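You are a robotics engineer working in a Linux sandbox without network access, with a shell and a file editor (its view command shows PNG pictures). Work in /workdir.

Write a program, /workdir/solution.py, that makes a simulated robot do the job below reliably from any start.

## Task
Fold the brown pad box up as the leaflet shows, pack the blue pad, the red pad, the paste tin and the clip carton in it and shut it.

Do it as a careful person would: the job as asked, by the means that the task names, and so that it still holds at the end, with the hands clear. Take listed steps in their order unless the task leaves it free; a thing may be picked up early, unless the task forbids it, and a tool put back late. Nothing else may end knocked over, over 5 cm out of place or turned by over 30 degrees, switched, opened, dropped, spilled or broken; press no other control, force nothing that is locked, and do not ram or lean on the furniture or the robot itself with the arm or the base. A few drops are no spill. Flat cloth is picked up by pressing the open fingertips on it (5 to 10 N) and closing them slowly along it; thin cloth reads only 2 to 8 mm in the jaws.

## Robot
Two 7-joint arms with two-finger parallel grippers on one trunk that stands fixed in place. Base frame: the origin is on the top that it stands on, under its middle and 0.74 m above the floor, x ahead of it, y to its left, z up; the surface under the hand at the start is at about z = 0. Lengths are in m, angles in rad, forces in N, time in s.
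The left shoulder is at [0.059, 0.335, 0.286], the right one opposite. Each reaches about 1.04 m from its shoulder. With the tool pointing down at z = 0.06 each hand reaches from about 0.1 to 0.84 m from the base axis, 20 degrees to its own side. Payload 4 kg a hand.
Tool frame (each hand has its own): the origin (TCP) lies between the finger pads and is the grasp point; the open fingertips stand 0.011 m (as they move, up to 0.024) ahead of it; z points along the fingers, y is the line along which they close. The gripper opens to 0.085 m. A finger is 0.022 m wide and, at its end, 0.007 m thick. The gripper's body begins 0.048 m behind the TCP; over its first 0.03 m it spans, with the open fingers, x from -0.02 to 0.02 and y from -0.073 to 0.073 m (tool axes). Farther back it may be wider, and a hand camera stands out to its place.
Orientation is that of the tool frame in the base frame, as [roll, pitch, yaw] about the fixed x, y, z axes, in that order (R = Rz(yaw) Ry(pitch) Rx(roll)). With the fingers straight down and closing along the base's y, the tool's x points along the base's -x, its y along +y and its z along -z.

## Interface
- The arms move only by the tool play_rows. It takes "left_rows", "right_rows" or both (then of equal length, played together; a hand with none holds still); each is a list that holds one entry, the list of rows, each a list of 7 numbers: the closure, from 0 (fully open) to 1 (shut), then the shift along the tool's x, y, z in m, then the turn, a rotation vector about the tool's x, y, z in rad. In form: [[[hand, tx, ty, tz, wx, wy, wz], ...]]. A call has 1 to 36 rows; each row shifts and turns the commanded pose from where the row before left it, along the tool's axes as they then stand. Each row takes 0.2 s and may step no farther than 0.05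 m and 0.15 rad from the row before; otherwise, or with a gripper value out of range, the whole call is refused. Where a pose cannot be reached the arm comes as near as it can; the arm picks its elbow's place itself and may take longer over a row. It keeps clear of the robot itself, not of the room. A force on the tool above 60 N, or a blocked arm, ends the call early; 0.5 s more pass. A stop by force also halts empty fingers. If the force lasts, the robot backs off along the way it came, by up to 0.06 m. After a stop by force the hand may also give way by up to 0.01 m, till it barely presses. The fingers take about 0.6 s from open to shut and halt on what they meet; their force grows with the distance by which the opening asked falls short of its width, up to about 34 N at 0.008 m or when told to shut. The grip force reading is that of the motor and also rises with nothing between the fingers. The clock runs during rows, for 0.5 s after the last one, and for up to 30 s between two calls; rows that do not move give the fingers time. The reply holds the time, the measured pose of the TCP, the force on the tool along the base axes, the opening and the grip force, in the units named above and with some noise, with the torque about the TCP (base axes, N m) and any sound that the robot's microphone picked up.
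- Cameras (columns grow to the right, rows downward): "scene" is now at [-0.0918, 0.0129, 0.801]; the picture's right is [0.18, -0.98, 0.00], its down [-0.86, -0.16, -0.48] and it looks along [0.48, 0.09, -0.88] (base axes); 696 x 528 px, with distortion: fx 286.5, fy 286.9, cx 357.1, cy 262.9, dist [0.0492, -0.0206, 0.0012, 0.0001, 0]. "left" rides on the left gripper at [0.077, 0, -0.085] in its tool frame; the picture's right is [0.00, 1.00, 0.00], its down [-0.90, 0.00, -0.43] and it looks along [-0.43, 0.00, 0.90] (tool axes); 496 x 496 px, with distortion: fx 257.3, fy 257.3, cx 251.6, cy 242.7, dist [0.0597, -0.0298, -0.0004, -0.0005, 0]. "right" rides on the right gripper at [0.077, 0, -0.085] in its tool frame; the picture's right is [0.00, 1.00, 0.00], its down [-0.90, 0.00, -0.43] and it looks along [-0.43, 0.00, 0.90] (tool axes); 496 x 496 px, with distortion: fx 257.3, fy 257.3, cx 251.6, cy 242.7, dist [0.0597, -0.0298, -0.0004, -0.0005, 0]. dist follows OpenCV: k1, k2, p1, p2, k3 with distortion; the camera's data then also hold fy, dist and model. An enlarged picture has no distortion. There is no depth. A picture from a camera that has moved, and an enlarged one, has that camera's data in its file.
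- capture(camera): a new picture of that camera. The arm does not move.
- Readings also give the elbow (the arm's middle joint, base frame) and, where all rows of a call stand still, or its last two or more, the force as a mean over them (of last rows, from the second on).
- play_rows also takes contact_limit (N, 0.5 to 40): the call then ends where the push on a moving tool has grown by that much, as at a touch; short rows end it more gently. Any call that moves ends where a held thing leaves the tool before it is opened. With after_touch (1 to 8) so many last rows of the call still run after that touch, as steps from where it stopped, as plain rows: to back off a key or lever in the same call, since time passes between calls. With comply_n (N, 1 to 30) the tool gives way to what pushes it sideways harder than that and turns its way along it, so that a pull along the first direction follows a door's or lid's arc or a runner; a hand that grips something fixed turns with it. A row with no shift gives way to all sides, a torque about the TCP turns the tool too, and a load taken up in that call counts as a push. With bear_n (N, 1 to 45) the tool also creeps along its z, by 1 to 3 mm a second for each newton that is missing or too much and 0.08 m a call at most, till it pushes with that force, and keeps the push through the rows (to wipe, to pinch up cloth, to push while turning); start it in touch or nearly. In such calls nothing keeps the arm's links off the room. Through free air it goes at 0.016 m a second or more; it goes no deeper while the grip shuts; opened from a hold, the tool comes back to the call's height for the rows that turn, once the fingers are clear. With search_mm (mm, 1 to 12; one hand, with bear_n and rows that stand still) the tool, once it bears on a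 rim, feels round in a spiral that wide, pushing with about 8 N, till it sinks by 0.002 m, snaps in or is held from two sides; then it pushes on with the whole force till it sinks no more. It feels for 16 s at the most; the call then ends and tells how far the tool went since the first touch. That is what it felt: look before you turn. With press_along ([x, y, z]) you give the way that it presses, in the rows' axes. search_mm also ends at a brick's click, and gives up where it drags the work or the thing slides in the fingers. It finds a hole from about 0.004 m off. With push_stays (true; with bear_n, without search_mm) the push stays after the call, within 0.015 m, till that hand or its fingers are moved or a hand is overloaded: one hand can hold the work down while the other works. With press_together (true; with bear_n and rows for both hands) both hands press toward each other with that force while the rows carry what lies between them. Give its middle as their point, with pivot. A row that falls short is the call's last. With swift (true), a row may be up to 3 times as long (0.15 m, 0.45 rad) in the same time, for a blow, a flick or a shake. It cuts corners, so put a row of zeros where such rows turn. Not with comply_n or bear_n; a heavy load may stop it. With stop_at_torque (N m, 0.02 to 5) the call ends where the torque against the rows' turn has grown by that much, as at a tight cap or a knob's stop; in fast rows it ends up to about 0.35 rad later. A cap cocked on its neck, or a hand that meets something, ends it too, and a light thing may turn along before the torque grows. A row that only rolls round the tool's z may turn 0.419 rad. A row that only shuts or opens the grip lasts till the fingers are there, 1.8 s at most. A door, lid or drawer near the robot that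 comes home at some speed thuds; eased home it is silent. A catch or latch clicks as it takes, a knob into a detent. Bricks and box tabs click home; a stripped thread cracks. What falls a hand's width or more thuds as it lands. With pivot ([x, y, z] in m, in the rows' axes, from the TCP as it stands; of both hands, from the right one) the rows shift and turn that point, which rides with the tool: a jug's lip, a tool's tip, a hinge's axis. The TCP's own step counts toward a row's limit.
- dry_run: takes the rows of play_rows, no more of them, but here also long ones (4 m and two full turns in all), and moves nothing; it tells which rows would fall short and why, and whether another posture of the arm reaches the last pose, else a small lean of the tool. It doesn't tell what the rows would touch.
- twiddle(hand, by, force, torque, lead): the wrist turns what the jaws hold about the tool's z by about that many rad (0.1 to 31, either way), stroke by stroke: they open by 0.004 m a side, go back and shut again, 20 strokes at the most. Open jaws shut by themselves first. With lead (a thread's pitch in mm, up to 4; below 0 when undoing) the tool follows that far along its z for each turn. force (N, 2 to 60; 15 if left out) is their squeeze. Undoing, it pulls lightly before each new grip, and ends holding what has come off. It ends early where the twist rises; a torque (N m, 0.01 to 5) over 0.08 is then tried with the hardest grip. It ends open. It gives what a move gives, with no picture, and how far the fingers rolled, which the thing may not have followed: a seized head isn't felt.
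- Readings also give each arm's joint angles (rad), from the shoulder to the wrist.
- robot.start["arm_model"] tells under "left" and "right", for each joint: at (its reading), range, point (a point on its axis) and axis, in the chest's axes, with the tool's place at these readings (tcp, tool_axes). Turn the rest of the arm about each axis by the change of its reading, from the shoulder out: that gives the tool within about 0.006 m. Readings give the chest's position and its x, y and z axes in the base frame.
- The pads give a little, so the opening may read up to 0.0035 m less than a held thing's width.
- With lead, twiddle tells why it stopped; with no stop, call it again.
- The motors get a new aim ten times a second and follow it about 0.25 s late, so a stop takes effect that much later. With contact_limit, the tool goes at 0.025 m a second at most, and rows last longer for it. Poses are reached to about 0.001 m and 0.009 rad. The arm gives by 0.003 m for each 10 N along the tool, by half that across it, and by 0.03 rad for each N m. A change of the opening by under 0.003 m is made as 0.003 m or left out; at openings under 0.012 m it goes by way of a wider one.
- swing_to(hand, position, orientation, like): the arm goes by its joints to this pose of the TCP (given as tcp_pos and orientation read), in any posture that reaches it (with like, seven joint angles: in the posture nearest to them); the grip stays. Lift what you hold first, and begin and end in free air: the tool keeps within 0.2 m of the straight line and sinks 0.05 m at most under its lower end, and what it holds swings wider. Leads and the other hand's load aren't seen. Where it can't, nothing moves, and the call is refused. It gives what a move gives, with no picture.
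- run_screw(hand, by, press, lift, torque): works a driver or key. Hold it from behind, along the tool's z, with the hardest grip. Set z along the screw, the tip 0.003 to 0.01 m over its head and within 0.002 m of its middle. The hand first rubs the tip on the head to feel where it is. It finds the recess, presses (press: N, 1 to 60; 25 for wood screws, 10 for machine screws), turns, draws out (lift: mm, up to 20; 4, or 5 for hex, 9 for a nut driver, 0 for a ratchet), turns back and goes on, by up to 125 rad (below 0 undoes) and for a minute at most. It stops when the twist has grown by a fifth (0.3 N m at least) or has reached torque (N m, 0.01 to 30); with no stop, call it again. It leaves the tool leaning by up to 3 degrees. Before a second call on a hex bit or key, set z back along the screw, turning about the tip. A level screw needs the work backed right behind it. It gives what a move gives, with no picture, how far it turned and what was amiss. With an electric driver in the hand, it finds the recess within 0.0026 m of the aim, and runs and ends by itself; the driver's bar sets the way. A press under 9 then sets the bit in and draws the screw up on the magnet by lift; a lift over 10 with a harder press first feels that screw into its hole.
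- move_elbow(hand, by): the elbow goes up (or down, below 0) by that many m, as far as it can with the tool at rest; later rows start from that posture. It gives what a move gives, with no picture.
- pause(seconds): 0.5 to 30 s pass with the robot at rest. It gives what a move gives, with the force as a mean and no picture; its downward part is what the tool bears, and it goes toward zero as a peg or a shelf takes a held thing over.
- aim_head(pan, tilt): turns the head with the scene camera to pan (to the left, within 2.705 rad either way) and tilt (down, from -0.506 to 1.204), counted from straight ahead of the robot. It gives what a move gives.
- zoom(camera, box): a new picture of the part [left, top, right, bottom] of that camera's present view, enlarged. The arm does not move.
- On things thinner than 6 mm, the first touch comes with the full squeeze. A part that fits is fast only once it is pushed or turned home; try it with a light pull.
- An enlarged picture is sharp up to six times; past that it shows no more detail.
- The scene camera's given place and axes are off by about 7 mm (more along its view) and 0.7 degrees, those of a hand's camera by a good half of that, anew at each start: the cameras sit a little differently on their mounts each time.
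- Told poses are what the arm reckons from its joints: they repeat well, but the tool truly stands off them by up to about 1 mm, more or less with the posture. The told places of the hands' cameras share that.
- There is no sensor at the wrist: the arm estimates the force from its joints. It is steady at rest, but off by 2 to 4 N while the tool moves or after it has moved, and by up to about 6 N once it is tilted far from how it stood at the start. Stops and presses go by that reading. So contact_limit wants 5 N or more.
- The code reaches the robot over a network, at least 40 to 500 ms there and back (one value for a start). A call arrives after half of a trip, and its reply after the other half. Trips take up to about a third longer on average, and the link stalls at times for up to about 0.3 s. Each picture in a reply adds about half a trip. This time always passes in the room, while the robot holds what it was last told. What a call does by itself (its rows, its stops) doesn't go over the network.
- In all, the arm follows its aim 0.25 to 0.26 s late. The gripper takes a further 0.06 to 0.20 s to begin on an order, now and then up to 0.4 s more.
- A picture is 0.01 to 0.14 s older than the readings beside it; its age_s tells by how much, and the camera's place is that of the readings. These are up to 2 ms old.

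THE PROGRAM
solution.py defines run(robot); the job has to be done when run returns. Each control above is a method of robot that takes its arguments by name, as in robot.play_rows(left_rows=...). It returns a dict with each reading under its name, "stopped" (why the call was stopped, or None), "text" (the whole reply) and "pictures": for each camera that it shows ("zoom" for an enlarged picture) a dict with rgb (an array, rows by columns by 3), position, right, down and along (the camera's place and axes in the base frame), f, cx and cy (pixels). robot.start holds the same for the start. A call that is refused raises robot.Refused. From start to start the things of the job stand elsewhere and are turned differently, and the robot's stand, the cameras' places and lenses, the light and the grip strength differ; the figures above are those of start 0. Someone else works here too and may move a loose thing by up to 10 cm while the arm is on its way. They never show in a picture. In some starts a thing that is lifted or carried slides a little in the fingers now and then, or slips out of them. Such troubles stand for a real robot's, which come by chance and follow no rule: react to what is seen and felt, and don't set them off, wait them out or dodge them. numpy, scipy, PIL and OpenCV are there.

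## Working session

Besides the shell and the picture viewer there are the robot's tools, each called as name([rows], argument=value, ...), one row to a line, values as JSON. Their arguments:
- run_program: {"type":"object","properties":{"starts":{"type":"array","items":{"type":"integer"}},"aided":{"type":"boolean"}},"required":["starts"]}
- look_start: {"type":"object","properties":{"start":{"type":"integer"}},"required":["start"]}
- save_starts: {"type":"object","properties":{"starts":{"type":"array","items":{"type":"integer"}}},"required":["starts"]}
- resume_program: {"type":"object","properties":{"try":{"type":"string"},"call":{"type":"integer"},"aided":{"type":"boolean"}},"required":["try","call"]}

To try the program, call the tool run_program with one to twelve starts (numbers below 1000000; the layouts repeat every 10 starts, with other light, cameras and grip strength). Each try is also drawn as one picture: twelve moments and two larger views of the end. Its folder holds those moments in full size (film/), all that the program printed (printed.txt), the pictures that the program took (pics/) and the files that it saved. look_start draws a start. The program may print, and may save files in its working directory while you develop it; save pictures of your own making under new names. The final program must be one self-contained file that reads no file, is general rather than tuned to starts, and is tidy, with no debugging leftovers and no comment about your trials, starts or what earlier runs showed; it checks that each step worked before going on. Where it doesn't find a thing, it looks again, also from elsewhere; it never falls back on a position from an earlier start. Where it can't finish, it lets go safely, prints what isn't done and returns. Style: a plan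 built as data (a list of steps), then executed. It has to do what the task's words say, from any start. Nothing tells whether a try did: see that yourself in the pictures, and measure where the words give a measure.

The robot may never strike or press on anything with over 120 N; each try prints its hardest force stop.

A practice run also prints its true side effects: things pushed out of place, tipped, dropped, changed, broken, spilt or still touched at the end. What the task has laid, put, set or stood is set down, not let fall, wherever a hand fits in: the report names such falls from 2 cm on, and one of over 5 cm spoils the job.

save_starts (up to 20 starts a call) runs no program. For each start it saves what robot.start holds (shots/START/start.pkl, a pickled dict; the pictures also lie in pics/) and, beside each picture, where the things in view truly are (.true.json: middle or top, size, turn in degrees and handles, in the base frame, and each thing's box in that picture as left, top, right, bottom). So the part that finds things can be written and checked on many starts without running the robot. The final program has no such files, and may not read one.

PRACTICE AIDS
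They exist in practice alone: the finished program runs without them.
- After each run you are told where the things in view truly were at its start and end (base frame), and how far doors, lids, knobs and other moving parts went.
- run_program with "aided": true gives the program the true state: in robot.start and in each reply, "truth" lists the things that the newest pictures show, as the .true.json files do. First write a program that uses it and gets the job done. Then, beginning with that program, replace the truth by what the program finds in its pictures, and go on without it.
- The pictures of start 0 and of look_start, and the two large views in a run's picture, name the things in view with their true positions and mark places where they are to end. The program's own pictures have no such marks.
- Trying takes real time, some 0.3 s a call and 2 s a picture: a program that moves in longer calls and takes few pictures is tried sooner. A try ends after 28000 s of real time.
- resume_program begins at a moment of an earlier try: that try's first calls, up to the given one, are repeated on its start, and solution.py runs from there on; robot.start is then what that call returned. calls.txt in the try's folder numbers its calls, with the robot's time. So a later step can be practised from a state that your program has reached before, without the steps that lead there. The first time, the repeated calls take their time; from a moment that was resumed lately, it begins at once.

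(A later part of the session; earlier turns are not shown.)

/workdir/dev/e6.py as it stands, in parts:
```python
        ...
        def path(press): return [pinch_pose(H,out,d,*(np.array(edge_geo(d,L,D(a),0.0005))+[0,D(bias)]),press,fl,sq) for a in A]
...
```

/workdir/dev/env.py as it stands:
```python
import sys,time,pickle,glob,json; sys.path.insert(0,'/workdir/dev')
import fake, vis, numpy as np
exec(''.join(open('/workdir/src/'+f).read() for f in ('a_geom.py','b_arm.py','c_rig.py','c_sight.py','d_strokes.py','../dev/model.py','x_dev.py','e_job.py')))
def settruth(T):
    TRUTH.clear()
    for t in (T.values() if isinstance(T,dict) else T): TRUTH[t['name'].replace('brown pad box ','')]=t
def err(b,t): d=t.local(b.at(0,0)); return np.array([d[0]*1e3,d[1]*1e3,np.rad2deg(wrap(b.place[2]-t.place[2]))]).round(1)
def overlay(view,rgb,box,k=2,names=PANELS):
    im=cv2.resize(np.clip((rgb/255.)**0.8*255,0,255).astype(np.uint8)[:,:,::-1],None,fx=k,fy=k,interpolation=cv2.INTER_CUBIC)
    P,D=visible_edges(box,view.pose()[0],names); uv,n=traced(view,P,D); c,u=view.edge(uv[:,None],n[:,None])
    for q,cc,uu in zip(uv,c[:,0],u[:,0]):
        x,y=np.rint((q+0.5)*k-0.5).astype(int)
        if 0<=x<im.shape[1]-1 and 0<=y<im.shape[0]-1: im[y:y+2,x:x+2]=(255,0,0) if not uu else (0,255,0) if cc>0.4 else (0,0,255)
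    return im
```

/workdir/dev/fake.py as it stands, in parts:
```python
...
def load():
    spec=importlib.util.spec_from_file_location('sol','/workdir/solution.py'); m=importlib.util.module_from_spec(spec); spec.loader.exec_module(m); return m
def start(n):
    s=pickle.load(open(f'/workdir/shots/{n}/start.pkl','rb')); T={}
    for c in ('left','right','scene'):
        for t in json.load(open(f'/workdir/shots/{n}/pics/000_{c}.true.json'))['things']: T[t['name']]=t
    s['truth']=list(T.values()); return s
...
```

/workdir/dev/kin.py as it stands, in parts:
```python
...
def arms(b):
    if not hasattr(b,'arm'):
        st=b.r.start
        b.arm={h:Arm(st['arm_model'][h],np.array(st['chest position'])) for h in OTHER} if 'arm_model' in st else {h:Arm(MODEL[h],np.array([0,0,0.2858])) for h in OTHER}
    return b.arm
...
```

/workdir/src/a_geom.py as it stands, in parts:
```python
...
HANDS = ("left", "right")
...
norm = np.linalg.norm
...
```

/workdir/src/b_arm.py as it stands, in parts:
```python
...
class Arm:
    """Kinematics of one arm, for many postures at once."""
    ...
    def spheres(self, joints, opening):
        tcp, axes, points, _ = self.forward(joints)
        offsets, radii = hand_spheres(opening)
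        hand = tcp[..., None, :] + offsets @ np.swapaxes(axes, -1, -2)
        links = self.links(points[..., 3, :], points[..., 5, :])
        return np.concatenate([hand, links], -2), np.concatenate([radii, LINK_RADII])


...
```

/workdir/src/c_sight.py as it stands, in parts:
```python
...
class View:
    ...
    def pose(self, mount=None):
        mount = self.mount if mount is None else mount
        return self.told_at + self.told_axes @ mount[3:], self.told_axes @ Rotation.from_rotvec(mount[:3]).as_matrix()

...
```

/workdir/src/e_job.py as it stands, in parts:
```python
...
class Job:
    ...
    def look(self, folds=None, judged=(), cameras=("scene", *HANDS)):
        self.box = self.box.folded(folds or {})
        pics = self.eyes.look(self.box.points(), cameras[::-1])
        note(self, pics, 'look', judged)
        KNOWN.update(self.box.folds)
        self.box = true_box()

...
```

run_program(starts=[13,15,16,17], aided=true)

```text
start 13: the program ran to its end; ended at 564 s after 375 calls; force stops 4, the hardest at 68 N; side effects: none; picture: runs/051_start13/film.png
truly, at the start (base frame, m): brown pad box middle [0.077, -0.127, 0.002], turned 51.0 degrees; blue pad middle [0.344, -0.049, 0.021], turned 51.0 degrees; brown pad box inside top [0.075, -0.126, 0.003], turned 51.0 degrees; red pad middle [0.286, 0.001, 0.021], turned 46.0 degrees; paste tin middle [0.226, 0.053, 0.023], turned 57.0 degrees; clip carton middle [0.169, 0.102, 0.023], turned 53.0 degrees; pad kit board middle [0.256, 0.027, 0.006], turned 49.0 degrees; brown pad box inner wall middle [0.182, -0.212, 0.002], turned to -0.0 degrees (shut 90.0, open 0.0); brown pad box right front ear middle [0.233, -0.073, 0.002], turned to -0.0 degrees (shut 90.0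, open 0.0); brown pad box wall top middle [0.163, -0.197, 0.002], turned to -0.0 degrees (shut 90.0, open 0.0); brown pad box front wall middle [0.144, -0.181, 0.002], turned to -0.0 degrees (shut 90.0, open 0.0)
truly, at the end (base frame, m): brown pad box middle [-0.21, -0.279, 0.002], turned 43.0 degrees; blue pad middle [0.344, -0.049, 0.021], turned 51.0 degrees; brown pad box inside top [-0.211, -0.278, 0.003], turned 43.0 degrees; red pad middle [0.286, 0.001, 0.021], turned 46.0 degrees; paste tin middle [0.226, 0.053, 0.023], turned 57.0 degrees; clip carton middle [0.169, 0.102, 0.023], turned 53.0 degrees; brown pad box left front ear middle [-0.235, -0.396, 0.028], turned to 72.7 degrees (shut 90.0, open 0.0); brown pad box inner wall middle [-0.128, -0.368, 0.026], turned to 1.9 degrees (shut 90.0, open 0.0); brown pad box wall top middle [-0.136, -0.359, 0.005], turned to 58.9 degrees (shut 90.0, open 0.0); brown pad box right front ear middle [-0.094, -0.261, 0.028], turned to 79.4 degrees (shut 90.0, open 0.0); brown pad box front wall middle [-0.152, -0.342, 0.002], turned to 0.0 degrees (shut 90.0, open 0.0); brown pad box right back ear middle [-0.181, -0.163, 0.028], turned to 79.0 degrees (shut 90.0, open 0.0); brown pad box right side middle [-0.119, -0.195, 0.023], turned to 77.6 degrees (shut 90.0, open 0.0); brown pad box left side middle [-0.301, -0.363, 0.023], turned to 78.5 degrees (shut 90.0, open 0.0); brown pad box back wall middle [-0.268, -0.216, 0.002], turned to 0.0 degrees (shut 90.0, open 0.0); brown pad box left back ear middle [-0.328, -0.299, 0.027], turned to 79.0 degrees (shut 90.0, open 0.0)
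truly, parts that move: brown pad box inner wall turns from 90 (shut) to 0 (open) degrees: -0 at the start, -0 to 15 on the way, 1.9 at the end; brown pad box right front ear turns from 90 (shut) to 0 (open) degrees: -0 at the start, -76 to 156.7 on the way, 79.4 at the end; brown pad box wall top turns from 90 (shut) to 0 (open) degrees: -0 at the start, -0 to 117.6 on the way, 58.9 at the end; brown pad box front wall turns from 90 (shut) to 0 (open) degrees: -0 at the start, -0.1 to 9.8 on the way, 0 at the end; brown pad box back wall turns from 90 (shut) to 0 (open) degrees: -0 at the start, -0 to 0.3 on the way, 0 at the end; brown pad box left side turns from 90 (shut) to 0 (open) degrees: 0 at the start, -0.1 to 158.7 on the way, 78.5 at the end; brown pad box left back ear turns from 90 (shut) to 0 (open) degrees: 0 at the start, -70 to 155.8 on the way, 79 at the end; brown pad box lid turns from 90 (shut) to 0 (open) degrees: -0 at the start, -0.2 to -0 on the way, -0.2 at the end
t hand was stopped
  REST    R59 I2 lS78 rS78 lfe79 rfe73 lbe79 rbe79 | lag [0 0 1] F [ 1 -2 -3] w41 | -0.210 -0.279 -47 t0 #375 563s
   AGAIN
Traceback (most recent call last):
  File "solution.py", line 2041, in do
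    (self.fold if isinstance(step, Stroke) else self.pack)(step)
    ~~~~~~~~~~~~~~~~~~~~~~~~~~~~~~~~~~~~~~~~~~~~~~~~~~~~~~^^^^^^
  File "solution.py", line 1998, in fold
    raise Failed("the card does not stay as it should")
<run_path>.Failed: the card does not stay as it should
--------------------------------------------------------------------------------------------------------------------------------------------------------------------------------------------------------------------------------------------------------------------------------------------------------------------------------------------------------------------------------------------------------------------------------------------------------------------------------------------------------------------------------------------------------------------------------------------------------------------------------------------------------------------------------------------------------------------------------------------------------------------------------------------------------------------------------------------------------------------------------------------------------------------------------------------------------------------------------------------------------------------------------------------------------------------------------------------------------------------------------------------------------------------------------------------------------------------------------------------------------------------------------------------------------------------------------------------------------------------------------------------------------------------------------------------------------------------------------------------------------------------------------------------------------------------------------------------------------------------------------------------------------------------------------------------------------------------------------------------------------------------------------------------------------------------------------------------------------------------------------------------------------------------------------------------------------------------------------------------------------------------------------------------------------------------------------

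start 15: the program ran to its end; ended at 343 s after 218 calls; force stops 0; side effects: none; picture: runs/051_start15/film.png
truly, at the start (base frame, m): brown pad box middle [0.047, -0.164, 0.002], turned 45.0 degrees; blue pad middle [0.316, -0.062, 0.021], turned 41.0 degrees; brown pad box inside top [0.046, -0.163, 0.003], turned 45.0 degrees; red pad middle [0.268, -0.002, 0.021], turned 36.0 degrees; paste tin middle [0.218, 0.059, 0.023], turned 47.0 degrees; clip carton middle [0.171, 0.118, 0.023], turned 43.0 degrees; pad kit board middle [0.243, 0.028, 0.006], turned 39.0 degrees; brown pad box right front ear middle [0.209, -0.127, 0.002], turned to -0.0 degrees (shut 90.0, open 0.0); brown pad box right side middle [0.147, -0.065, 0.002], turned to 0.0 degrees (shut 90.0, open 0.0); brown pad box right back ear middle [0.087, -0.005, 0.002], turned to 0.0 degrees (shut 90.0, open 0.0); brown pad box wall top middle [0.125, -0.243, 0.002], turned to -0.0 degrees (shut 90.0, open 0.0); brown pad box inner wall middle [0.143, -0.26, 0.002], turned to -0.0 degrees (shut 90.0, open 0.0); brown pad box front wall middle [0.108, -0.225, 0.002], turned to -0.0 degrees (shut 90.0, open 0.0); brown pad box right lid wing middle [0.021, 0.048, 0.002], turned to 0.0 degrees (shut 90.0, open 0.0)
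truly, at the end (base frame, m): brown pad box middle [-0.189, -0.249, 0.002], turned 46.0 degrees; brown pad box inside top [-0.19, -0.247, 0.003], turned 46.0 degrees; red pad middle [0.268, -0.002, 0.021], turned 36.0 degrees; paste tin middle [0.218, 0.059, 0.023], turned 47.0 degrees; brown pad box right side middle [-0.094, -0.152, 0.016], turned to 41.0 degrees (shut 90.0, open 0.0); brown pad box right front ear middle [-0.031, -0.213, 0.016], turned to 0.2 degrees (shut 90.0, open 0.0); brown pad box front wall middle [-0.127, -0.309, 0.002], turned to 0.1 degrees (shut 90.0, open 0.0); brown pad box wall top middle [-0.109, -0.326, 0.002], turned to 0.0 degrees (shut 90.0, open 0.0); brown pad box inner wall middle [-0.092, -0.343, 0.002], turned to 0.0 degrees (shut 90.0, open 0.0); brown pad box left side middle [-0.287, -0.349, 0.002], turned to 0.1 degrees (shut 90.0, open 0.0); brown pad box left front ear middle [-0.224, -0.411, 0.002], turned to 0.2 degrees (shut 90.0, open 0.0); brown pad box back wall middle [-0.25, -0.189, 0.002], turned to 0.0 degrees (shut 90.0, open 0.0); brown pad box right back ear middle [-0.155, -0.093, 0.016], turned to 0.2 degrees (shut 90.0, open 0.0); brown pad box left back ear middle [-0.348, -0.29, 0.002], turned to 0.2 degrees (shut 90.0, open 0.0); brown pad box lid middle [-0.307, -0.132, 0.002], turned to -0.1 degrees (shut 90.0, open 0.0); brown pad box left lid wing middle [-0.401, -0.224, 0.002], turned to 0.0 degrees (shut 90.0, open 0.0)
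truly, parts that move: brown pad box right front ear turns from 90 (shut) to 0 (open) degrees: -0 at the start, -0 to 0.2 on the way, 0.2 at the end; brown pad box right side turns from 90 (shut) to 0 (open) degrees: 0 at the start, 0 to 75.5 on the way, 41 at the end; brown pad box right back ear turns from 90 (shut) to 0 (open) degrees: 0 at the start, 0 to 0.2 on the way, 0.2 at the end; brown pad box wall top turns from 90 (shut) to 0 (open) degrees: -0 at the start, -0 to -0 on the way, 0 at the end; brown pad box inner wall turns from 90 (shut) to 0 (open) degrees: -0 at the start, -0 to -0 on the way, 0 at the end; brown pad box front wall turns from 90 (shut) to 0 (open) degrees: -0 at the start, -0 to 0.1 on the way, 0.1 at the end; brown pad box right lid wing turns from 90 (shut) to 0 (open) degrees: 0 at the start, 0 to 0.1 on the way, 0.1 at the end; brown pad box back wall turns from 90 (shut) to 0 (open) degrees: -0 at the start, -0 to 0.1 on the way, 0 at the end
 0] F [ 0  1 -1] w0 | -0.189 -0.249 -44 t0 #213 339s
  REST    lS41 | lag [ 0  0 -1] F [ 0 -1 -1] w0 | -0.189 -0.249 -44 t0 #218 342s
   AGAIN
Traceback (most recent call last):
  File "solution.py", line 2041, in do
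    (self.fold if isinstance(step, Stroke) else self.pack)(step)
    ~~~~~~~~~~~~~~~~~~~~~~~~~~~~~~~~~~~~~~~~~~~~~~~~~~~~~~^^^^^^
  File "solution.py", line 1998, in fold
    raise Failed("the card does not stay as it should")
<run_path>.Failed: the card does not stay as it should
--------------------------------------------------------------------------------------------------------------------------------------------------------------------------------------------------------------------------------------------------------------------------------------------------------------------------------------------------------------------------------------------------------------------------------------------------------------------------------------------------------------------------------------------------------------------------------------------------------------------------------------------------------------------------------------------------------------------------------------------------------------------------------------------------------------------------------------------------------------------------------------------------------------------------------------------------------------------------------------------------------------------------------------------------------------------------------------------------------------------------------------------------------------------------------------------------------------------------------------------------------------------------------------------------------------------------------------------------------------------------------------------------------------------------------------------------------------------------------------------------------------------------------------------------------------------------------------------------------------------------------------------------------------------------------------------------------------------------------------------------------------------------------------------------------------------------------------------------------------------------------------------------------------------------------------------------------------------------------------------------------------------------------------------------------------------------------

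start 16: the program ran to its end; ended at 604 s after 466 calls; force stops 0; side effects: none; picture: runs/051_start16/film.png
truly, at the start (base frame, m): brown pad box middle [0.272, -0.043, 0.002], turned 106.0 degrees; blue pad middle [0.43, 0.229, 0.021], turned 88.0 degrees; brown pad box inside top [0.271, -0.043, 0.003], turned 106.0 degrees; red pad middle [0.353, 0.234, 0.021], turned 83.0 degrees; paste tin middle [0.274, 0.239, 0.023], turned 94.0 degrees; clip carton middle [0.199, 0.243, 0.023], turned 90.0 degrees; brown pad box wall top middle [0.379, -0.012, 0.002], turned to -0.0 degrees (shut 90.0, open 0.0); brown pad box inner wall middle [0.402, -0.005, 0.002], turned to -0.0 degrees (shut 90.0, open 0.0); brown pad box front wall middle [0.355, -0.019, 0.002], turned to -0.0 degrees (shut 90.0, open 0.0); brown pad box right front ear middle [0.317, 0.117, 0.002], turned to -0.0 degrees (shut 90.0, open 0.0); brown pad box right side middle [0.233, 0.092, 0.002], turned to 0.0 degrees (shut 90.0, open 0.0); brown pad box left front ear middle [0.396, -0.153, 0.002], turned to -0.0 degrees (shut 90.0, open 0.0); pad kit board middle [0.314, 0.236, 0.006], turned 86.0 degrees; brown pad box back wall middle [0.19, -0.067, 0.002], turned to -0.0 degrees (shut 90.0, open 0.0); brown pad box left side middle [0.311, -0.178, 0.002], turned to 0.0 degrees (shut 90.0, open 0.0); brown pad box right back ear middle [0.151, 0.068, 0.002], turned to 0.0 degrees (shut 90.0, open 0.0)
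truly, at the end (base frame, m): brown pad box middle [0.389, -0.208, 0.002], turned 46.0 degrees; blue pad middle [0.43, 0.229, 0.021], turned 88.0 degrees; brown pad box inside top [0.388, -0.207, 0.003], turned 46.0 degrees; red pad middle [0.353, 0.234, 0.021], turned 83.0 degrees; paste tin middle [0.274, 0.239, 0.023], turned 94.0 degrees; clip carton middle [0.199, 0.243, 0.023], turned 90.0 degrees; brown pad box inner wall middle [0.441, -0.258, 0.054], turned to 39.1 degrees (shut 90.0, open 0.0); brown pad box wall top middle [0.455, -0.271, 0.039], turned to 54.2 degrees (shut 90.0, open 0.0); brown pad box front wall middle [0.446, -0.262, 0.018], turned to 51.3 degrees (shut 90.0, open 0.0); brown pad box left back ear middle [0.276, -0.234, 0.025], turned to 81.6 degrees (shut 90.0, open 0.0); brown pad box right front ear middle [0.5, -0.184, 0.025], turned to 83.0 degrees (shut 90.0, open 0.0); brown pad box left front ear middle [0.371, -0.32, 0.025], turned to 83.6 degrees (shut 90.0, open 0.0); brown pad box left side middle [0.306, -0.296, 0.023], turned to 85.5 degrees (shut 90.0, open 0.0); brown pad box right side middle [0.473, -0.121, 0.023], turned to 84.9 degrees (shut 90.0, open 0.0); brown pad box back wall middle [0.327, -0.149, 0.002], turned to 0.0 degrees (shut 90.0, open 0.0); brown pad box right back ear middle [0.409, -0.093, 0.025], turned to 78.6 degrees (shut 90.0, open 0.0)
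truly, parts that move: brown pad box wall top turns from 90 (shut) to 0 (open) degrees: -0 at the start, -0.1 to 120.6 on the way, 54.2 at the end; brown pad box inner wall turns from 90 (shut) to 0 (open) degrees: -0 at the start, -2.2 to 68.3 on the way, 39.1 at the end; brown pad box front wall turns from 90 (shut) to 0 (open) degrees: -0 at the start, -0.1 to 92.6 on the way, 51.3 at the end; brown pad box right front ear turns from 90 (shut) to 0 (open) degrees: -0 at the start, -58.1 to 143.2 on the way, 83 at the end; brown pad box right side turns from 90 (shut) to 0 (open) degrees: 0 at the start, 0 to 155.5 on the way, 84.9 at the end; brown pad box left front ear turns from 90 (shut) to 0 (open) degrees: -0 at the start, -60.5 to 146.3 on the way, 83.6 at the end; brown pad box back wall turns from 90 (shut) to 0 (open) degrees: -0 at the start, -0 to 0.2 on the way, 0 at the end; brown pad box left side turns from 90 (shut) to 0 (open) degrees: 0 at the start, 0 to 156.7 on the way, 85.5 at the end
was stopped
  REST    F51 R54 I39 lS85 rS86 lfe83 rfe84 lbe79 rbe82 | lag [ 1  0 -1] F [ 0 -2 -1] w85 | 0.389 -0.208 -43 t0 #466 603s
   AGAIN
Traceback (most recent call last):
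  File "solution.py", line 2041, in do
    (self.fold if isinstance(step, Stroke) else self.pack)(step)
    ~~~~~~~~~~~~~~~~~~~~~~~~~~~~~~~~~~~~~~~~~~~~~~~~~~~~~~^^^^^^
  File "solution.py", line 1998, in fold
    raise Failed("the card does not stay as it should")
<run_path>.Failed: the card does not stay as it should
--------------------------------------------------------------------------------------------------------------------------------------------------------------------------------------------------------------------------------------------------------------------------------------------------------------------------------------------------------------------------------------------------------------------------------------------------------------------------------------------------------------------------------------------------------------------------------------------------------------------------------------------------------------------------------------------------------------------------------------------------------------------------------------------------------------------------------------------------------------------------------------------------------------------------------------------------------------------------------------------------------------------------------------------------------------------------------------------------------------------------------------------------------------------------------------------------------------------------------------------------------------------------------------------------------------------------------------------------------------------------------------------------------------------------------------------------------------------------------------------------------------------------------------------------------------------------------------------------------------------------------------------------------------------------------------------------------------------------------------------------------------------------------------------------------------------------------------------------------------------------------------------------------------------------------------------------------------------------------------------------------------------------------------------------------------------------------

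start 17: the program ran to its end; ended at 723 s after 508 calls; force stops 0; side effects: none; picture: runs/051_start17/film.png
truly, at the start (base frame, m): brown pad box middle [0.021, -0.182, 0.002], turned 43.0 degrees; blue pad middle [0.354, -0.043, 0.021], turned 50.0 degrees; brown pad box inside top [0.02, -0.181, 0.003], turned 43.0 degrees; red pad middle [0.297, 0.009, 0.021], turned 45.0 degrees; paste tin middle [0.238, 0.062, 0.023], turned 56.0 degrees; clip carton middle [0.183, 0.113, 0.023], turned 52.0 degrees; pad kit board middle [0.268, 0.035, 0.006], turned 48.0 degrees; brown pad box inner wall middle [0.113, -0.281, 0.002], turned to -0.0 degrees (shut 90.0, open 0.0)
truly, at the end (base frame, m): brown pad box middle [-0.243, -0.252, 0.002], turned 29.0 degrees; brown pad box inside top [-0.244, -0.251, 0.003], turned 29.0 degrees; paste tin middle [0.238, 0.062, 0.023], turned 56.0 degrees; clip carton middle [0.183, 0.113, 0.023], turned 52.0 degrees; brown pad box inner wall middle [-0.208, -0.318, 0.057], turned to 24.5 degrees (shut 90.0, open 0.0); brown pad box wall top middle [-0.2, -0.332, 0.038], turned to 56.3 degrees (shut 90.0, open 0.0); brown pad box front wall middle [-0.206, -0.321, 0.018], turned to 51.0 degrees (shut 90.0, open 0.0); brown pad box left front ear middle [-0.296, -0.354, 0.026], turned to 82.2 degrees (shut 90.0, open 0.0); brown pad box right back ear middle [-0.19, -0.148, 0.024], turned to 77.6 degrees (shut 90.0, open 0.0); brown pad box right side middle [-0.138, -0.195, 0.023], turned to 86.2 degrees (shut 90.0, open 0.0); brown pad box left side middle [-0.35, -0.31, 0.023], turned to 83.8 degrees (shut 90.0, open 0.0); brown pad box right front ear middle [-0.131, -0.264, 0.025],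 turned to 84.1 degrees (shut 90.0, open 0.0); brown pad box left back ear middle [-0.361, -0.241, 0.025], turned to 77.4 degrees (shut 90.0, open 0.0); brown pad box back wall middle [-0.284, -0.177, 0.002], turned to 0.0 degrees (shut 90.0, open 0.0); brown pad box lid middle [-0.323, -0.106, 0.002], turned to -0.1 degrees (shut 90.0, open 0.0); brown pad box right lid wing middle [-0.21, -0.042, 0.002], turned to 0.2 degrees (shut 90.0, open 0.0)
truly, parts that move: brown pad box inner wall turns from 90 (shut) to 0 (open) degrees: -0 at the start, -4.5 to 47.6 on the way, 24.5 at the end; brown pad box right side turns from 90 (shut) to 0 (open) degrees: 0 at the start, 0 to 159.6 on the way, 86.2 at the end; brown pad box right back ear turns from 90 (shut) to 0 (open) degrees: 0 at the start, -73.8 to 153.6 on the way, 77.6 at the end; brown pad box right front ear turns from 90 (shut) to 0 (open) degrees: -0 at the start, -73.8 to 146 on the way, 84.1 at the end; brown pad box right lid wing turns from 90 (shut) to 0 (open) degrees: 0 at the start, 0 to 0.2 on the way, 0.2 at the end; brown pad box back wall turns from 90 (shut) to 0 (open) degrees: -0 at the start, -0 to 0.3 on the way, 0 at the end; brown pad box left back ear turns from 90 (shut) to 0 (open) degrees: 0 at the start, -47.8 to 154.2 on the way, 77.4 at the end; brown pad box left side turns from 90 (shut) to 0 (open) degrees: 0 at the start, 0 to 152.3 on the way, 83.8 at the end
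d was stopped
  REST    F51 R56 I24 lS86 rS84 lfe84 rfe82 lbe78 rbe77 | lag [0 0 0] F [ 1  1 -2] w85 | -0.243 -0.252 -62 t0 #508 722s
   AGAIN
Traceback (most recent call last):
  File "solution.py", line 2041, in do
    (self.fold if isinstance(step, Stroke) else self.pack)(step)
    ~~~~~~~~~~~~~~~~~~~~~~~~~~~~~~~~~~~~~~~~~~~~~~~~~~~~~~^^^^^^
  File "solution.py", line 1998, in fold
    raise Failed("the card does not stay as it should")
<run_path>.Failed: the card does not stay as it should
-----------------------------------------------------------------------------------------------------------------------------------------------------------------------------------------------------------------------------------------------------------------------------------------------------------------------------------------------------------------------------------------------------------------------------------------------------------------------------------------------------------------------------------------------------------------------------------------------------------------------------------------------------------------------------------------------------------------------------------------------------------------------------------------------------------------------------------------------------------------------------------------------------------------------------------------------------------------------------------------------------------------------------------------------------------------------------------------------------------------------------------------------------------------------------------------------------------------------------------------------------------------------------------------------------------------------------------------------------------------------------------------------------------------------------------------------------------------------------------------------------------------------------------------------------------------------------------------------------------------------------------------------------------------------------------------------------------------------------------------------------------------------------------------------------------------------------------------------------------------------------------------------------------------------------------------------------------------------------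---------------------------------------------------------------------------------------------------
```

```bash
cd /workdir; cat > dev/log.sh <<'EOF'
# log.sh RUN FROM TO : steps FROM..TO of a run, shortened
grep -v '^-*$' /workdir/runs/$1/printed.txt | sed -n "/^== $2 /,/^== $3 /p" | sed 's/ lbe[0-9]* rbe[0-9]*//; s/; the commanded pose.*//; s/(the readings.*//; s/  */ /g' | cut -c1-${4:-170}
EOF
echo 13; sh dev/log.sh 051_start13 7 8 | head -22; echo 15;  sh dev/log.sh 051_start15 0 1 | head -24;  echo 16; sh dev/log.sh 051_start16 8 10 | head -42
```

```text
13
== 7 raise the front wall #283
 costs ['1.9', '2.0', '2.1', '2.1', '2.1']
 right z[ 0. 0.26 -0.97] x[-0. -1. -0.3] -0.06 c0.5 left z[-0. -0.26 -0.97] x[-1. 0. -0.] (0.005, 0.025) c0.4
 sett1074 R59 I2 lS78 rS78 lfe80 rfe73 | lag [ 0 0 -1] F [ 0 -1 1] w0 | -0.201 -0.277 -46 t0 #292 443s
 STOP stopped in row 6 (right hand): the force on the tool passed its limit at 68 N 
 perf1269 R58 I2 lS78 rS78 lfe80 rfe73 | lag [0 0 0] F [ 2 -3 5] w8 | -0.204 -0.276 -46 t0 #299 461s
 the right hand was stopped
 REST R58 I1 lS78 rS78 lfe80 rfe73 | lag [0 1 0] F [ 1 -1 -1] w41 | -0.204 -0.276 -46 t0 #306 465s
 AGAIN
 costs ['1.6', '1.7', '1.8', '1.9', '1.9']
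 right z[ 0. 0.26 -0.97] x[-0. -1. -0.3] -0.06 c0.3 left z[-0. -0.26 -0.97] x[-1. 0. -0.] (0.005, 0.025) c0.4
 sett1074 R58 I1 lS78 rS78 lfe80 rfe73 | lag [ 0 1 -1] F [1 0 2] w0 | -0.204 -0.276 -46 t0 #315 473s
 STOP stopped in row 6 (right hand): the force on the tool passed its limit at 67 N 
 perf1269 R59 I2 lS78 rS78 lfe80 rfe73 | lag [0 0 0] F [ 1 -2 3] w0 | -0.206 -0.277 -47 t0 #322 492s
 the right hand was stopped
 REST R59 I2 lS78 rS78 lfe80 rfe73 | lag [0 1 1] F [ 1 -1 -2] w40 | -0.206 -0.277 -47 t0 #329 496s
 AGAIN
 costs ['1.6', '1.7', '1.8', '1.9', '1.9']
 right z[ 0. 0.26 -0.97] x[-0. -1. -0.3] -0.06 c0.3 left z[-0. -0.26 -0.97] x[-1. 0. -0.] (0.005, 0.025) c0.4
 sett1074 R59 I2 lS78 rS78 lfe80 rfe73 | lag [-1 0 -1] F [ 3 -2 1] w0 | -0.206 -0.277 -47 t0 #338 504s
 STOP stopped in row 6 (right hand): the force on the tool passed its limit at 66 N 
 perf1269 R59 I2 lS78 rS78 lfe80 rfe73 | lag [0 0 0] F [ 1 -2 1] w0 | -0.208 -0.278 -47 t0 #345 525s
15
== 0 fold the left side up #103
 costs ['1.1', '1.1', '1.1', '1.2', '1.2']
 left z[ 0. 0. -1.] x[0. 1. 0.] -0.04 c0.4 right z[ 0.26 -0. -0.97] x[-1. 0. -0.3] (0.035, -0.035) c0.5
 swing off like by 0.16 [ 2.307 0.04 -0.197 1.976 -0.192 1.229 0.986] [ 2.465 0.031 -0.032 1.984 -0.2 1.228 0.999]
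 sett1074 | lag [0 0 0] F [2 2 0] w0 | -0.188 -0.248 -44 t0 #117 246s
 foll1175 | lag [1 9 2] F [-1 16 10] w0 | -0.188 -0.248 -44 t0 #122 252s
 foll1175 | lag [ 1 9 -2] F [ 0 13 1] w0 | -0.188 -0.248 -44 t0 #123 253s
 foll1175 | lag [ 1 8 -3] F [-1 12 -1] w0 | -0.188 -0.248 -44 t0 #124 254s
 foll1175 lS10 | lag [ 1 9 -4] F [ 0 13 -3] w0 | -0.188 -0.248 -44 t0 #125 255s
 foll1175 lS27 | lag [ 1 11 -3] F [-2 16 2] w0 | -0.188 -0.249 -44 t0 #126 256s
 foll1175 lS58 | lag [1 4 1] F [0 9 6] w0 | -0.188 -0.249 -44 t0 #127 258s
 beyond -0.0004462599137854406
 foll1175 lS25 | lag [0 0 0] F [-1 0 -2] w0 | -0.188 -0.249 -44 t0 #128 260s
 >> left hand out of reach, approached as far as the arm can: row 7 (row 7: the arm would meet the other arm; short by 0.005 m and 0.0 rad)
 foll1175 lS73 | lag [ 1 43 1] F [0 4 0] w0 | -0.188 -0.249 -44 t0 #129 262s
 foll1175 lS41 | lag [ 0 42 1] F [ 0 1 -1] w0 | -0.188 -0.249 -44 t0 #135 269s
 REST lS41 | lag [ 0 0 -1] F [ 0 -1 0] w0 | -0.188 -0.249 -44 t0 #140 271s
 AGAIN
 costs ['0.6', '0.8', '1.0', '1.1', '1.1']
 left z[ 0. 0. -1.] x[0. 1. 0.] -0.04 c0.1 right z[ 0.26 -0. -0.97] x[-1. 0. -0.3] (0.035, -0.035) c0.3
 sett1074 lS41 | lag [ 0 0 -1] F [0 2 1] w0 | -0.188 -0.249 -44 t0 #149 279s
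 beyond 0.0
 foll1175 lS41 | lag [-1 0 -1] F [ 0 1 -2] w0 | -0.188 -0.249 -44 t0 #154 283s
 >> left hand out of reach, approached as far as the arm can: row 7 (row 7: the arm would meet the other arm; short by 0.009 m and 0.0 rad)
16
== 8 roll the front wall over the ears #314
 costs ['0.6', '0.7', '0.7', '0.8', '0.8']
 right z[ 0. -0.26 -0.97] x[ 0. 1. -0.3] 0.03 c0.2 left z[ 0.18 0.18 -0.97] x[-0.7 -0.7 -0.3] (-0.02, -0.03) c0.3
 sett1074 F45 R41 I4 lS74 rS76 lfe73 rfe74 | lag [0 0 0] F [0 0 0] w0 | 0.388 -0.201 -44 t0 #323 438s
 perf1338 F20 R73 I9 lS74 rS76 lfe73 rfe74 | lag [0 0 1] F [ 3 -1 3] w0 | 0.389 -0.202 -44 t0 #330 444s
 perf1339 F90 R96 I12 lS91 rS91 lfe90 rfe90 | lag [0 1 2] F [ 2 -1 3] w0 | 0.389 -0.202 -44 t0 #331 449s
 perf1341 F91 R99 I23 lS91 rS91 lfe90 rfe90 | lag [-1 0 5] F [ 0 0 12] w0 | 0.389 -0.202 -44 t0 #332 450s
 perf1341 F91 R99 I44 lS91 rS91 lfe90 rfe90 | lag [-4 1 6] F [-6 -2 14] w0 | 0.389 -0.202 -44 t0 #333 452s
 perf1341 F90 R99 I55 lS91 rS91 lfe90 rfe90 | lag [-6 1 5] F [-9 -2 14] w0 | 0.389 -0.203 -44 t0 #334 452s
 perf1344 F36 R77 I32 lS85 rS86 lfe79 rfe80 | lag [ 1 -1 0] F [-1 -1 2] w0 | 0.390 -0.203 -44 t0 #335 455s
 REST F42 R54 I26 lS84 rS84 lfe79 rfe80 | lag [ 1 -1 -1] F [ 0 -1 0] w0 | 0.389 -0.203 -44 t0 #340 457s
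== 9 press its tabs into the slots #340
 costs ['0.5', '0.6', '0.6', '0.6', '0.7']
 right z[ 0. 0. -1.] x[0. 1. 0.] 0 c0.1 left z[ 0.18 0.18 -0.97] x[-0.7 -0.7 -0.3] (-0.02, -0.06) c0.3
 sett1074 F42 R54 I26 lS84 rS84 lfe79 rfe80 | lag [0 0 0] F [1 0 0] w0 | 0.389 -0.203 -44 t0 #350 468s
 perf1376 F42 R54 I26 lS84 rS84 lfe79 rfe80 | lag [0 0 0] F [ 1 -1 0] w85 | 0.390 -0.204 -44 t0 #357 474s
 perf1378 F55 R54 I26 lS82 rS83 lfe82 rfe82 | lag [1 0 0] F [ 3 0 -1] w85 | 0.390 -0.204 -44 t0 #358 476s
 perf1378 F86 R51 I26 lS80 rS81 lfe92 rfe92 | lag [ 2 0 -1] F [ 5 -1 -3] w85 | 0.390 -0.204 -44 t0 #359 478s
 perf1378 F88 R49 I26 lS81 rS82 lfe93 rfe92 | lag [1 0 1] F [ 2 -2 0] w44 | 0.390 -0.204 -44 t0 #360 480s
 perf1378 F89 R61 I30 lS83 rS83 lfe96 rfe96 | lag [1 1 1] F [ 4 -2 1] w39 | 0.390 -0.205 -44 t0 #361 482s
 perf1378 F90 R81 I35 lS88 rS88 lfe94 rfe94 | lag [1 1 1] F [ 4 -2 4] w34 | 0.390 -0.205 -44 t0 #362 484s
 perf1378 F90 R96 I42 lS90 rS90 lfe90 rfe90 | lag [1 1 2] F [ 2 -1 3] w30 | 0.390 -0.205 -44 t0 #363 486s
 STOP stopped in row 3 (right hand): the held thing left the tool
 perf1378 F90 R97 I45 lS90 rS90 lfe90 rfe90 | lag [0 0 0] F [ 0 -1 -1] w30 | 0.390 -0.204 -44 t0 #364 487s
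 the right hand was stopped
 REST F51 R54 I25 lS85 rS86 lfe83 rfe83 | lag [ 0 -1 0] F [ 0 -2 -1] w85 | 0.390 -0.205 -44 t0 #370 492s
 AGAIN
 costs ['0.5', '0.6', '0.6', '0.7', '0.7']
 right z[ 0. 0. -1.] x[0. 1. 0.] 0 c0.1 left z[ 0.18 0.18 -0.97] x[-0.7 -0.7 -0.3] (-0.02, -0.06) c0.2
 sett1074 F51 R54 I25 lS85 rS86 lfe83 rfe83 | lag [ 0 -1 0] F [0 0 0] w0 | 0.390 -0.205 -44 t0 #380 503s
 perf1376 F51 R54 I25 lS85 rS86 lfe83 rfe83 | lag [ 0 -1 1] F [ 1 -2 0] w85 | 0.390 -0.206 -44 t0 #387 508s
 perf1378 F55 R54 I25 lS84 rS85 lfe83 rfe84 | lag [0 0 0] F [2 1 0] w85 | 0.391 -0.206 -44 t0 #388 510s
 perf1378 F88 R52 I25 lS83 rS84 lfe92 rfe91 | lag [ 2 0 -1] F [ 4 0 -3] w85 | 0.391 -0.206 -44 t0 #389 512s
 perf1378 F88 R51 I25 lS83 rS84 lfe92 rfe91 | lag [1 0 0] F [ 1 -2 2] w44 | 0.391 -0.206 -44 t0 #390 514s
 perf1378 F90 R60 I28 lS84 rS85 lfe96 rfe95 | lag [1 0 1] F [3 0 1] w37 | 0.391 -0.206 -44 t0 #391 516s
 perf1378 F91 R80 I35 lS88 rS88 lfe95 rfe95 | lag [1 1 1] F [ 2 -2 4] w34 | 0.391 -0.206 -44 t0 #392 518s
 perf1378 F91 R97 I40 lS90 rS90 lfe90 rfe90 | lag [1 0 2] F [ 2 -3 7] w30 | 0.391 -0.206 -44 t0 #393 520s
 STOP stopped in row 4 (right hand): the held thing left the tool
 perf1378 F90 R97 I47 lS90 rS90 lfe90 rfe90 | lag [0 0 0] F [ 0 -2 -1] w31 | 0.390 -0.206 -44 t0 #394 521s
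 the right hand was stopped
 REST F51 R54 I25 lS85 rS85 lfe83 rfe84 | lag [1 0 0] F [ 0 0 -2] w85 | 0.391 -0.207 -44 t0 #400 525s
 AGAIN
```

```bash
cd /workdir; sh dev/log.sh 051_start17 9 10 | grep -A1 -B1 STOP | head -16; sed -n '292,300p' runs/051_start13/calls.txt | cut -c1-200; sh dev/log.sh 051_start13 6 7 | head -16; grep -n "out of reach\|refused\|dry" runs/051_start1[367]/printed.txt | cut -c1-200 | head
```

```text
 perf1378 F86 R68 I25 lS84 rS84 lfe92 rfe92 | lag [1 0 0] F [2 1 3] w38 | -0.235 -0.249 -59 t0 #418 631s
 STOP stopped in row 6 (right hand): the held thing left the tool
 perf1378 F87 R89 I29 lS89 rS89 lfe90 rfe90 | lag [0 0 0] F [2 1 0] w34 | -0.235 -0.249 -59 t0 #419 633s
--
 perf1378 F89 R66 I23 lS86 rS84 lfe94 rfe96 | lag [ 0 -1 0] F [6 1 4] w39 | -0.238 -0.250 -60 t0 #444 656s
 STOP stopped in row 6 (right hand): the held thing left the tool
 perf1378 F87 R88 I30 lS89 rS89 lfe89 rfe89 | lag [0 0 0] F [2 1 1] w35 | -0.238 -0.249 -60 t0 #445 659s
--
 perf1378 F89 R97 I41 lS90 rS90 lfe90 rfe90 | lag [0 0 1] F [-1 3 5] w31 | -0.241 -0.250 -61 t0 #473 687s
 STOP stopped in row 4 (right hand): the held thing left the tool
 perf1378 F89 R97 I47 lS90 rS90 lfe90 rfe90 | lag [0 0 0] F [-1 1 2] w31 | -0.240 -0.252 -60 t0 #474 689s
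--
 perf1378 F88 R97 I45 lS90 rS90 lfe90 rfe90 | lag [ 0 -1 1] F [2 1 4] w30 | -0.243 -0.252 -61 t0 #501 717s
 STOP stopped in row 3 (right hand): the held thing left the tool
 perf1378 F88 R97 I48 lS90 rS90 lfe90 rfe90 | lag [0 0 0] F [-1 1 1] w31 | -0.243 -0.252 -61 t0 #502 718s
292 442.8 s play_rows
293 444.1 s play_rows
294 445.1 s play_rows
295 446.2 s play_rows
296 447.1 s play_rows
297 447.2 s capture
298 447.5 s zoom
299 460.9 s play_rows
300 462.0 s play_rows
== 6 crease the top of the front wall #253
 costs ['1.3', '1.4', '1.4', '1.5', '1.5']
 right z[ 0. 0.47 -0.88] x[-1. 0. 0.] -0.03 c0.6 left z[-0. -0.26 -0.97] x[-1. 0. -0.] (-0.04, 0) c0.4
 sett1074 R1 lS77 rS77 lfe80 rfe73 | lag [0 0 0] F [0 0 0] w0 | -0.196 -0.278 -46 t0 #263 406s
 foll1175 lS77 rS77 lfe80 rfe73 | lag [ 8 -2 2] F [24 -8 8] w0 | -0.202 -0.279 -46 t0 #270 414s
 foll1175 R2 I2 lS77 rS77 lfe80 rfe73 | lag [ 9 -2 0] F [25 -7 1] w0 | -0.206 -0.277 -46 t0 #271 415s
 foll1175 F1 R2 I2 lS77 rS77 lfe80 rfe73 | lag [ 7 -2 1] F [20 -7 1] w0 | -0.206 -0.277 -46 t0 #272 416s
 foll1175 F3 R7 I7 lS77 rS77 lfe80 rfe73 | lag [ 7 -2 1] F [21 -6 1] w0 | -0.206 -0.277 -46 t0 #273 417s
 foll1175 F4 R14 I14 lS77 rS77 lfe80 rfe73 | lag [ 7 -2 1] F [20 -5 2] w0 | -0.206 -0.277 -46 t0 #274 418s
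 foll1175 F3 R39 I15 lS77 rS77 lfe80 rfe73 | lag [ 4 -2 1] F [12 -7 5] w0 | -0.206 -0.277 -46 t0 #275 420s
 beyond -0.003
 foll1175 R15 lS77 rS77 lfe80 rfe73 | lag [0 0 0] F [ 0 -2 3] w0 | -0.206 -0.277 -46 t0 #276 421s
 foll1175 F10 R118 I10 lS78 rS78 lfe80 rfe83 | lag [2 0 2] F [ 9 -2 5] w0 | -0.206 -0.277 -46 t0 #277 424s
 foll1175 F1 R59 I2 lS78 rS78 lfe80 rfe73 | lag [0 0 0] F [ 1 -2 1] w0 | -0.206 -0.278 -46 t0 #278 426s
 REST R59 I2 lS78 rS78 lfe80 rfe73 | lag [0 0 0] F [ 0 -2 0] w0 | -0.201 -0.277 -46 t0 #283 429s
== 7 raise the front wall #283
runs/051_start16/printed.txt:36:   refused swing_to it found no way there; nothing moved
runs/051_start16/printed.txt:38:   refused swing_to it found no way there; nothing moved
runs/051_start16/printed.txt:40:   refused swing_to it found no way there; nothing moved
runs/051_start16/printed.txt:42:   refused swing_to it found no way there; nothing moved
runs/051_start16/printed.txt:44:   refused swing_to it found no way there; nothing moved
runs/051_start16/printed.txt:46:   refused swing_to it found no way there; nothing moved
runs/051_start17/printed.txt:15:    >> left hand out of reach, approached as far as the arm can: row 2 (row 2: the arm would meet the other arm; short by 0.008 m and 0.0 rad)
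runs/051_start17/printed.txt:53:    >> left hand out of reach, approached as far as the arm can: row 3 (row 3: the arm would meet the other arm; short by 0.027 m and 0.0 rad)
```

```bash
cd /workdir; ls runs/051_start15/*.pkl | tail -9; cat > dev/t.py <<'EOF'
import sys; sys.path.insert(0,'/workdir/dev')
from env import *
f=sorted(glob.glob('/workdir/runs/051_start15/snap_*look.pkl'))
st=fake.start(15); arms={h:Arm(st['arm_model'][h],np.array(st['chest position'])) for h in HANDS}
for n in f[-8::3]+f[-2:-1]:
    s=pickle.load(open(n,'rb')); r=s['reading']; q={h:np.array(r[h+'_joint angles']) for h in HANDS}
    A=arms['left'].spheres(q['left'],0.0); B=arms['right'].spheres(q['right'],0.0)
    d=norm(A[0][:,None]-B[0],axis=-1)-A[1][:,None]-B[1]; i,j=np.unravel_index(d.argmin(),d.shape)
    print(n[-14:],q['left'],q['right'],r['left_tcp_pos'],r['right_tcp_pos'],'gap %.3f'%d.min(),i,j,r['left_elbow'],r['right_elbow'])
EOF
python3 dev/t.py; sed -n '126,131p' runs/051_start15/calls.txt | cut -c1-200; sed -n 28,50p runs/051_start16/printed.txt | cut -c1-220;  sed -n 10,17p runs/051_start17/printed.txt | cut -c1-220; sed -n 48,54p runs/051_start17/printed.txt | cut -c1-220
```

```text
runs/051_start15/snap_0148_look.pkl
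runs/051_start15/snap_0153_look.pkl
runs/051_start15/snap_0166_look.pkl
runs/051_start15/snap_0174_look.pkl
runs/051_start15/snap_0179_look.pkl
runs/051_start15/snap_0192_look.pkl
runs/051_start15/snap_0200_look.pkl
runs/051_start15/snap_0205_look.pkl
runs/051_start15/snap_0218_look.pkl
_0153_look.pkl [ 1.396  0.7   -0.595  1.621 -2.688 -0.963  0.201] [ 2.752  0.618 -0.133  2.269 -0.096  0.487 -0.405] [-0.0327, -0.1474, 0.1234] [-0.1921, -0.2939, 0.0278] gap 0.041 16 19 [0.113, 0.0669, 0.6101] [-0.1621, -0.2332, 0.6288]
_0179_look.pkl [ 1.395  0.7   -0.597  1.62  -2.688 -0.965  0.202] [ 2.751  0.616 -0.131  2.271 -0.101  0.487 -0.407] [-0.0323, -0.1482, 0.1243] [-0.1921, -0.2939, 0.0278] gap 0.041 16 19 [0.114, 0.0672, 0.6101] [-0.162, -0.2331, 0.63]
_0205_look.pkl [ 1.388  0.702 -0.607  1.621 -2.679 -0.965  0.194] [ 2.749  0.616 -0.134  2.272 -0.098  0.483 -0.412] [-0.0324, -0.1476, 0.1234] [-0.1918, -0.2942, 0.0277] gap 0.041 16 19 [0.1148, 0.0668, 0.6099] [-0.162, -0.2319, 0.6302]
_0205_look.pkl [ 1.388  0.702 -0.607  1.621 -2.679 -0.965  0.194] [ 2.749  0.616 -0.134  2.272 -0.098  0.483 -0.412] [-0.0324, -0.1476, 0.1234] [-0.1918, -0.2942, 0.0277] gap 0.041 16 19 [0.1148, 0.0668, 0.6099] [-0.162, -0.2319, 0.6302]
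126 256.3 s play_rows
127 258.4 s play_rows
128 259.5 s play_rows
129 261.6 s play_rows
130 262.5 s play_rows
131 263.5 s play_rows
   beyond 0.0009197825062340903
  foll1175 lS27 | lag [0 0 0] F [ 1 -1 -1] w0 | 0.380 -0.197 -43 t0 #117 189s
  foll1175 lS136 lfe-2 lbe-2 | lag [1 4 3] F [1 6 2] w0 | 0.380 -0.197 -43 t0 #118 193s
  foll1175 lS85 lfe-31 lbe-31 | lag [0 0 0] F [ 1  0 -1] w0 | 0.380 -0.197 -43 t0 #124 199s
  REST    lS85 lfe-31 lbe-31 | lag [ 0  0 -1] F [1 0 0] w0 | 0.380 -0.197 -43 t0 #129 202s
== 1 fold the right side up #129
  costs ['0.5', '0.6', '0.6', '0.7', '0.7']
   right z[-0.26  0.   -0.97] x[ 0. -1.  0.] 0.04 c0.5 left z[ 0.  0. -1.] x[0. 1. 0.] (0.035, 0.07) c0.0
   refused swing_to it found no way there; nothing moved
    room [0.049 0.002] [ 0.784  0.744  0.042  1.372 -0.031  1.026 -1.557] [ 0.904  0.936  0.     0.965 -0.     1.24  -1.722]
   refused swing_to it found no way there; nothing moved
    room [0.049 0.002] [ 0.859  0.838  0.049  1.171 -0.038  1.133 -1.628] [ 0.904  0.936  0.     0.965 -0.     1.24  -1.722]
   refused swing_to it found no way there; nothing moved
    room [0.049 0.002] [ 0.859  0.838  0.049  1.171 -0.038  1.133 -1.628] [ 0.904  0.936  0.     0.965 -0.     1.24  -1.722]
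   refused swing_to it found no way there; nothing moved
    room [0.025 0.002] [ 0.881  0.888  0.023  1.065 -0.016  1.19  -1.681] [ 0.904  0.936  0.     0.965 -0.     1.24  -1.722]
   refused swing_to it found no way there; nothing moved
    room [0.025 0.002] [ 0.881  0.888  0.023  1.065 -0.016  1.19  -1.681] [ 0.904  0.936  0.     0.965 -0.     1.24  -1.722]
   refused swing_to it found no way there; nothing moved
    room [0.013 0.002] [ 0.899  0.913  0.024  1.016 -0.019  1.215 -1.698] [ 0.904  0.936  0.     0.965 -0.     1.24  -1.722]
  sett1074 lS85 lfe-31 lbe-31 | lag [0 0 0] F [ 1  0 -1] w0 | 0.380 -0.197 -43 t0 #147 218s
  foll1175 lS85 lfe-31 lbe-31 | lag [ 0 -7  2] F [  3 -19   7] w0 | 0.384 -0.198 -44 t0 #154 225s
  foll1175 lS85 rS3 lfe-31 lbe-31 | lag [-1 -7  0] F [  3 -16  -2] w0 | 0.386 -0.197 -44 t0 #155 226s
slide [-0.168 -0.246 -0.931] -> [-0.225 -0.25  -1.047] [('left', (0, 0.138)), ('right', (-0.14, -0.09))] 1.0
  sett1074  | lag [ 0  0 -1] F [1 0 2] w0 | -0.168 -0.246 -53 t0 #65 133s
  sett1074  | lag [ 0  0 -1] F [0 1 1] w0 | -0.168 -0.246 -53 t0 #69 137s
  drag     | lag [2 2 5] F [ 0  4 11] w0 | -0.210 -0.251 -58 t0 #71 141s
  drag     | lag [1 1 4] F [ 3  5 10] w0 | -0.210 -0.251 -58 t0 #71 141s
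    >> left hand out of reach, approached as far as the arm can: row 2 (row 2: the arm would meet the other arm; short by 0.008 m and 0.0 rad)
== 0 fold the left side up #108
  costs ['1.0', '1.0', '1.1', '1.1', '1.1']
   left z[ 0.29 -0.29 -0.91] x[-0.6  0.6 -0.4] None c2.3 right z[ 0.    0.26 -0.97] x[-0.  -1.  -0.3] (0, 0) c0.3
  sett1074 lS86 rS84 lfe-34 rfe-24 lbe-34 rbe-24 | lag [0 0 0] F [1 0 2] w0 | -0.213 -0.254 -58 t0 #193 339s
  perf1247 lS86 rS84 lfe-34 rfe-24 lbe-34 rbe-24 | lag [-1  0  0] F [0 1 1] w0 | -0.213 -0.254 -58 t0 #198 342s
  perf1248 lS93 rS84 lfe94 rfe-24 lbe-34 rbe-24 | lag [12  1  4] F [17  0  6] w0 | -0.224 -0.243 -51 t0 #199 349s
  perf1249 lS87 rS84 lfe50 rfe-24 lbe-34 rbe-24 | lag [-1  0  0] F [ 1 -2  1] w0 | -0.224 -0.243 -51 t0 #200 351s
    >> left hand out of reach, approached as far as the arm can: row 3 (row 3: the arm would meet the other arm; short by 0.027 m and 0.0 rad)
  REST    lS87 rS84 lfe50 rfe-24 lbe-34 rbe-24 | lag [0 0 0] F [0 0 1] w0 | -0.222 -0.245 -51 t0 #205 356s
```

View /workdir/runs/051_start15/film/10_310s.png

```text
The path /workdir/runs/051_start15/film/10_310s.png does not exist. Please provide a valid path.
```

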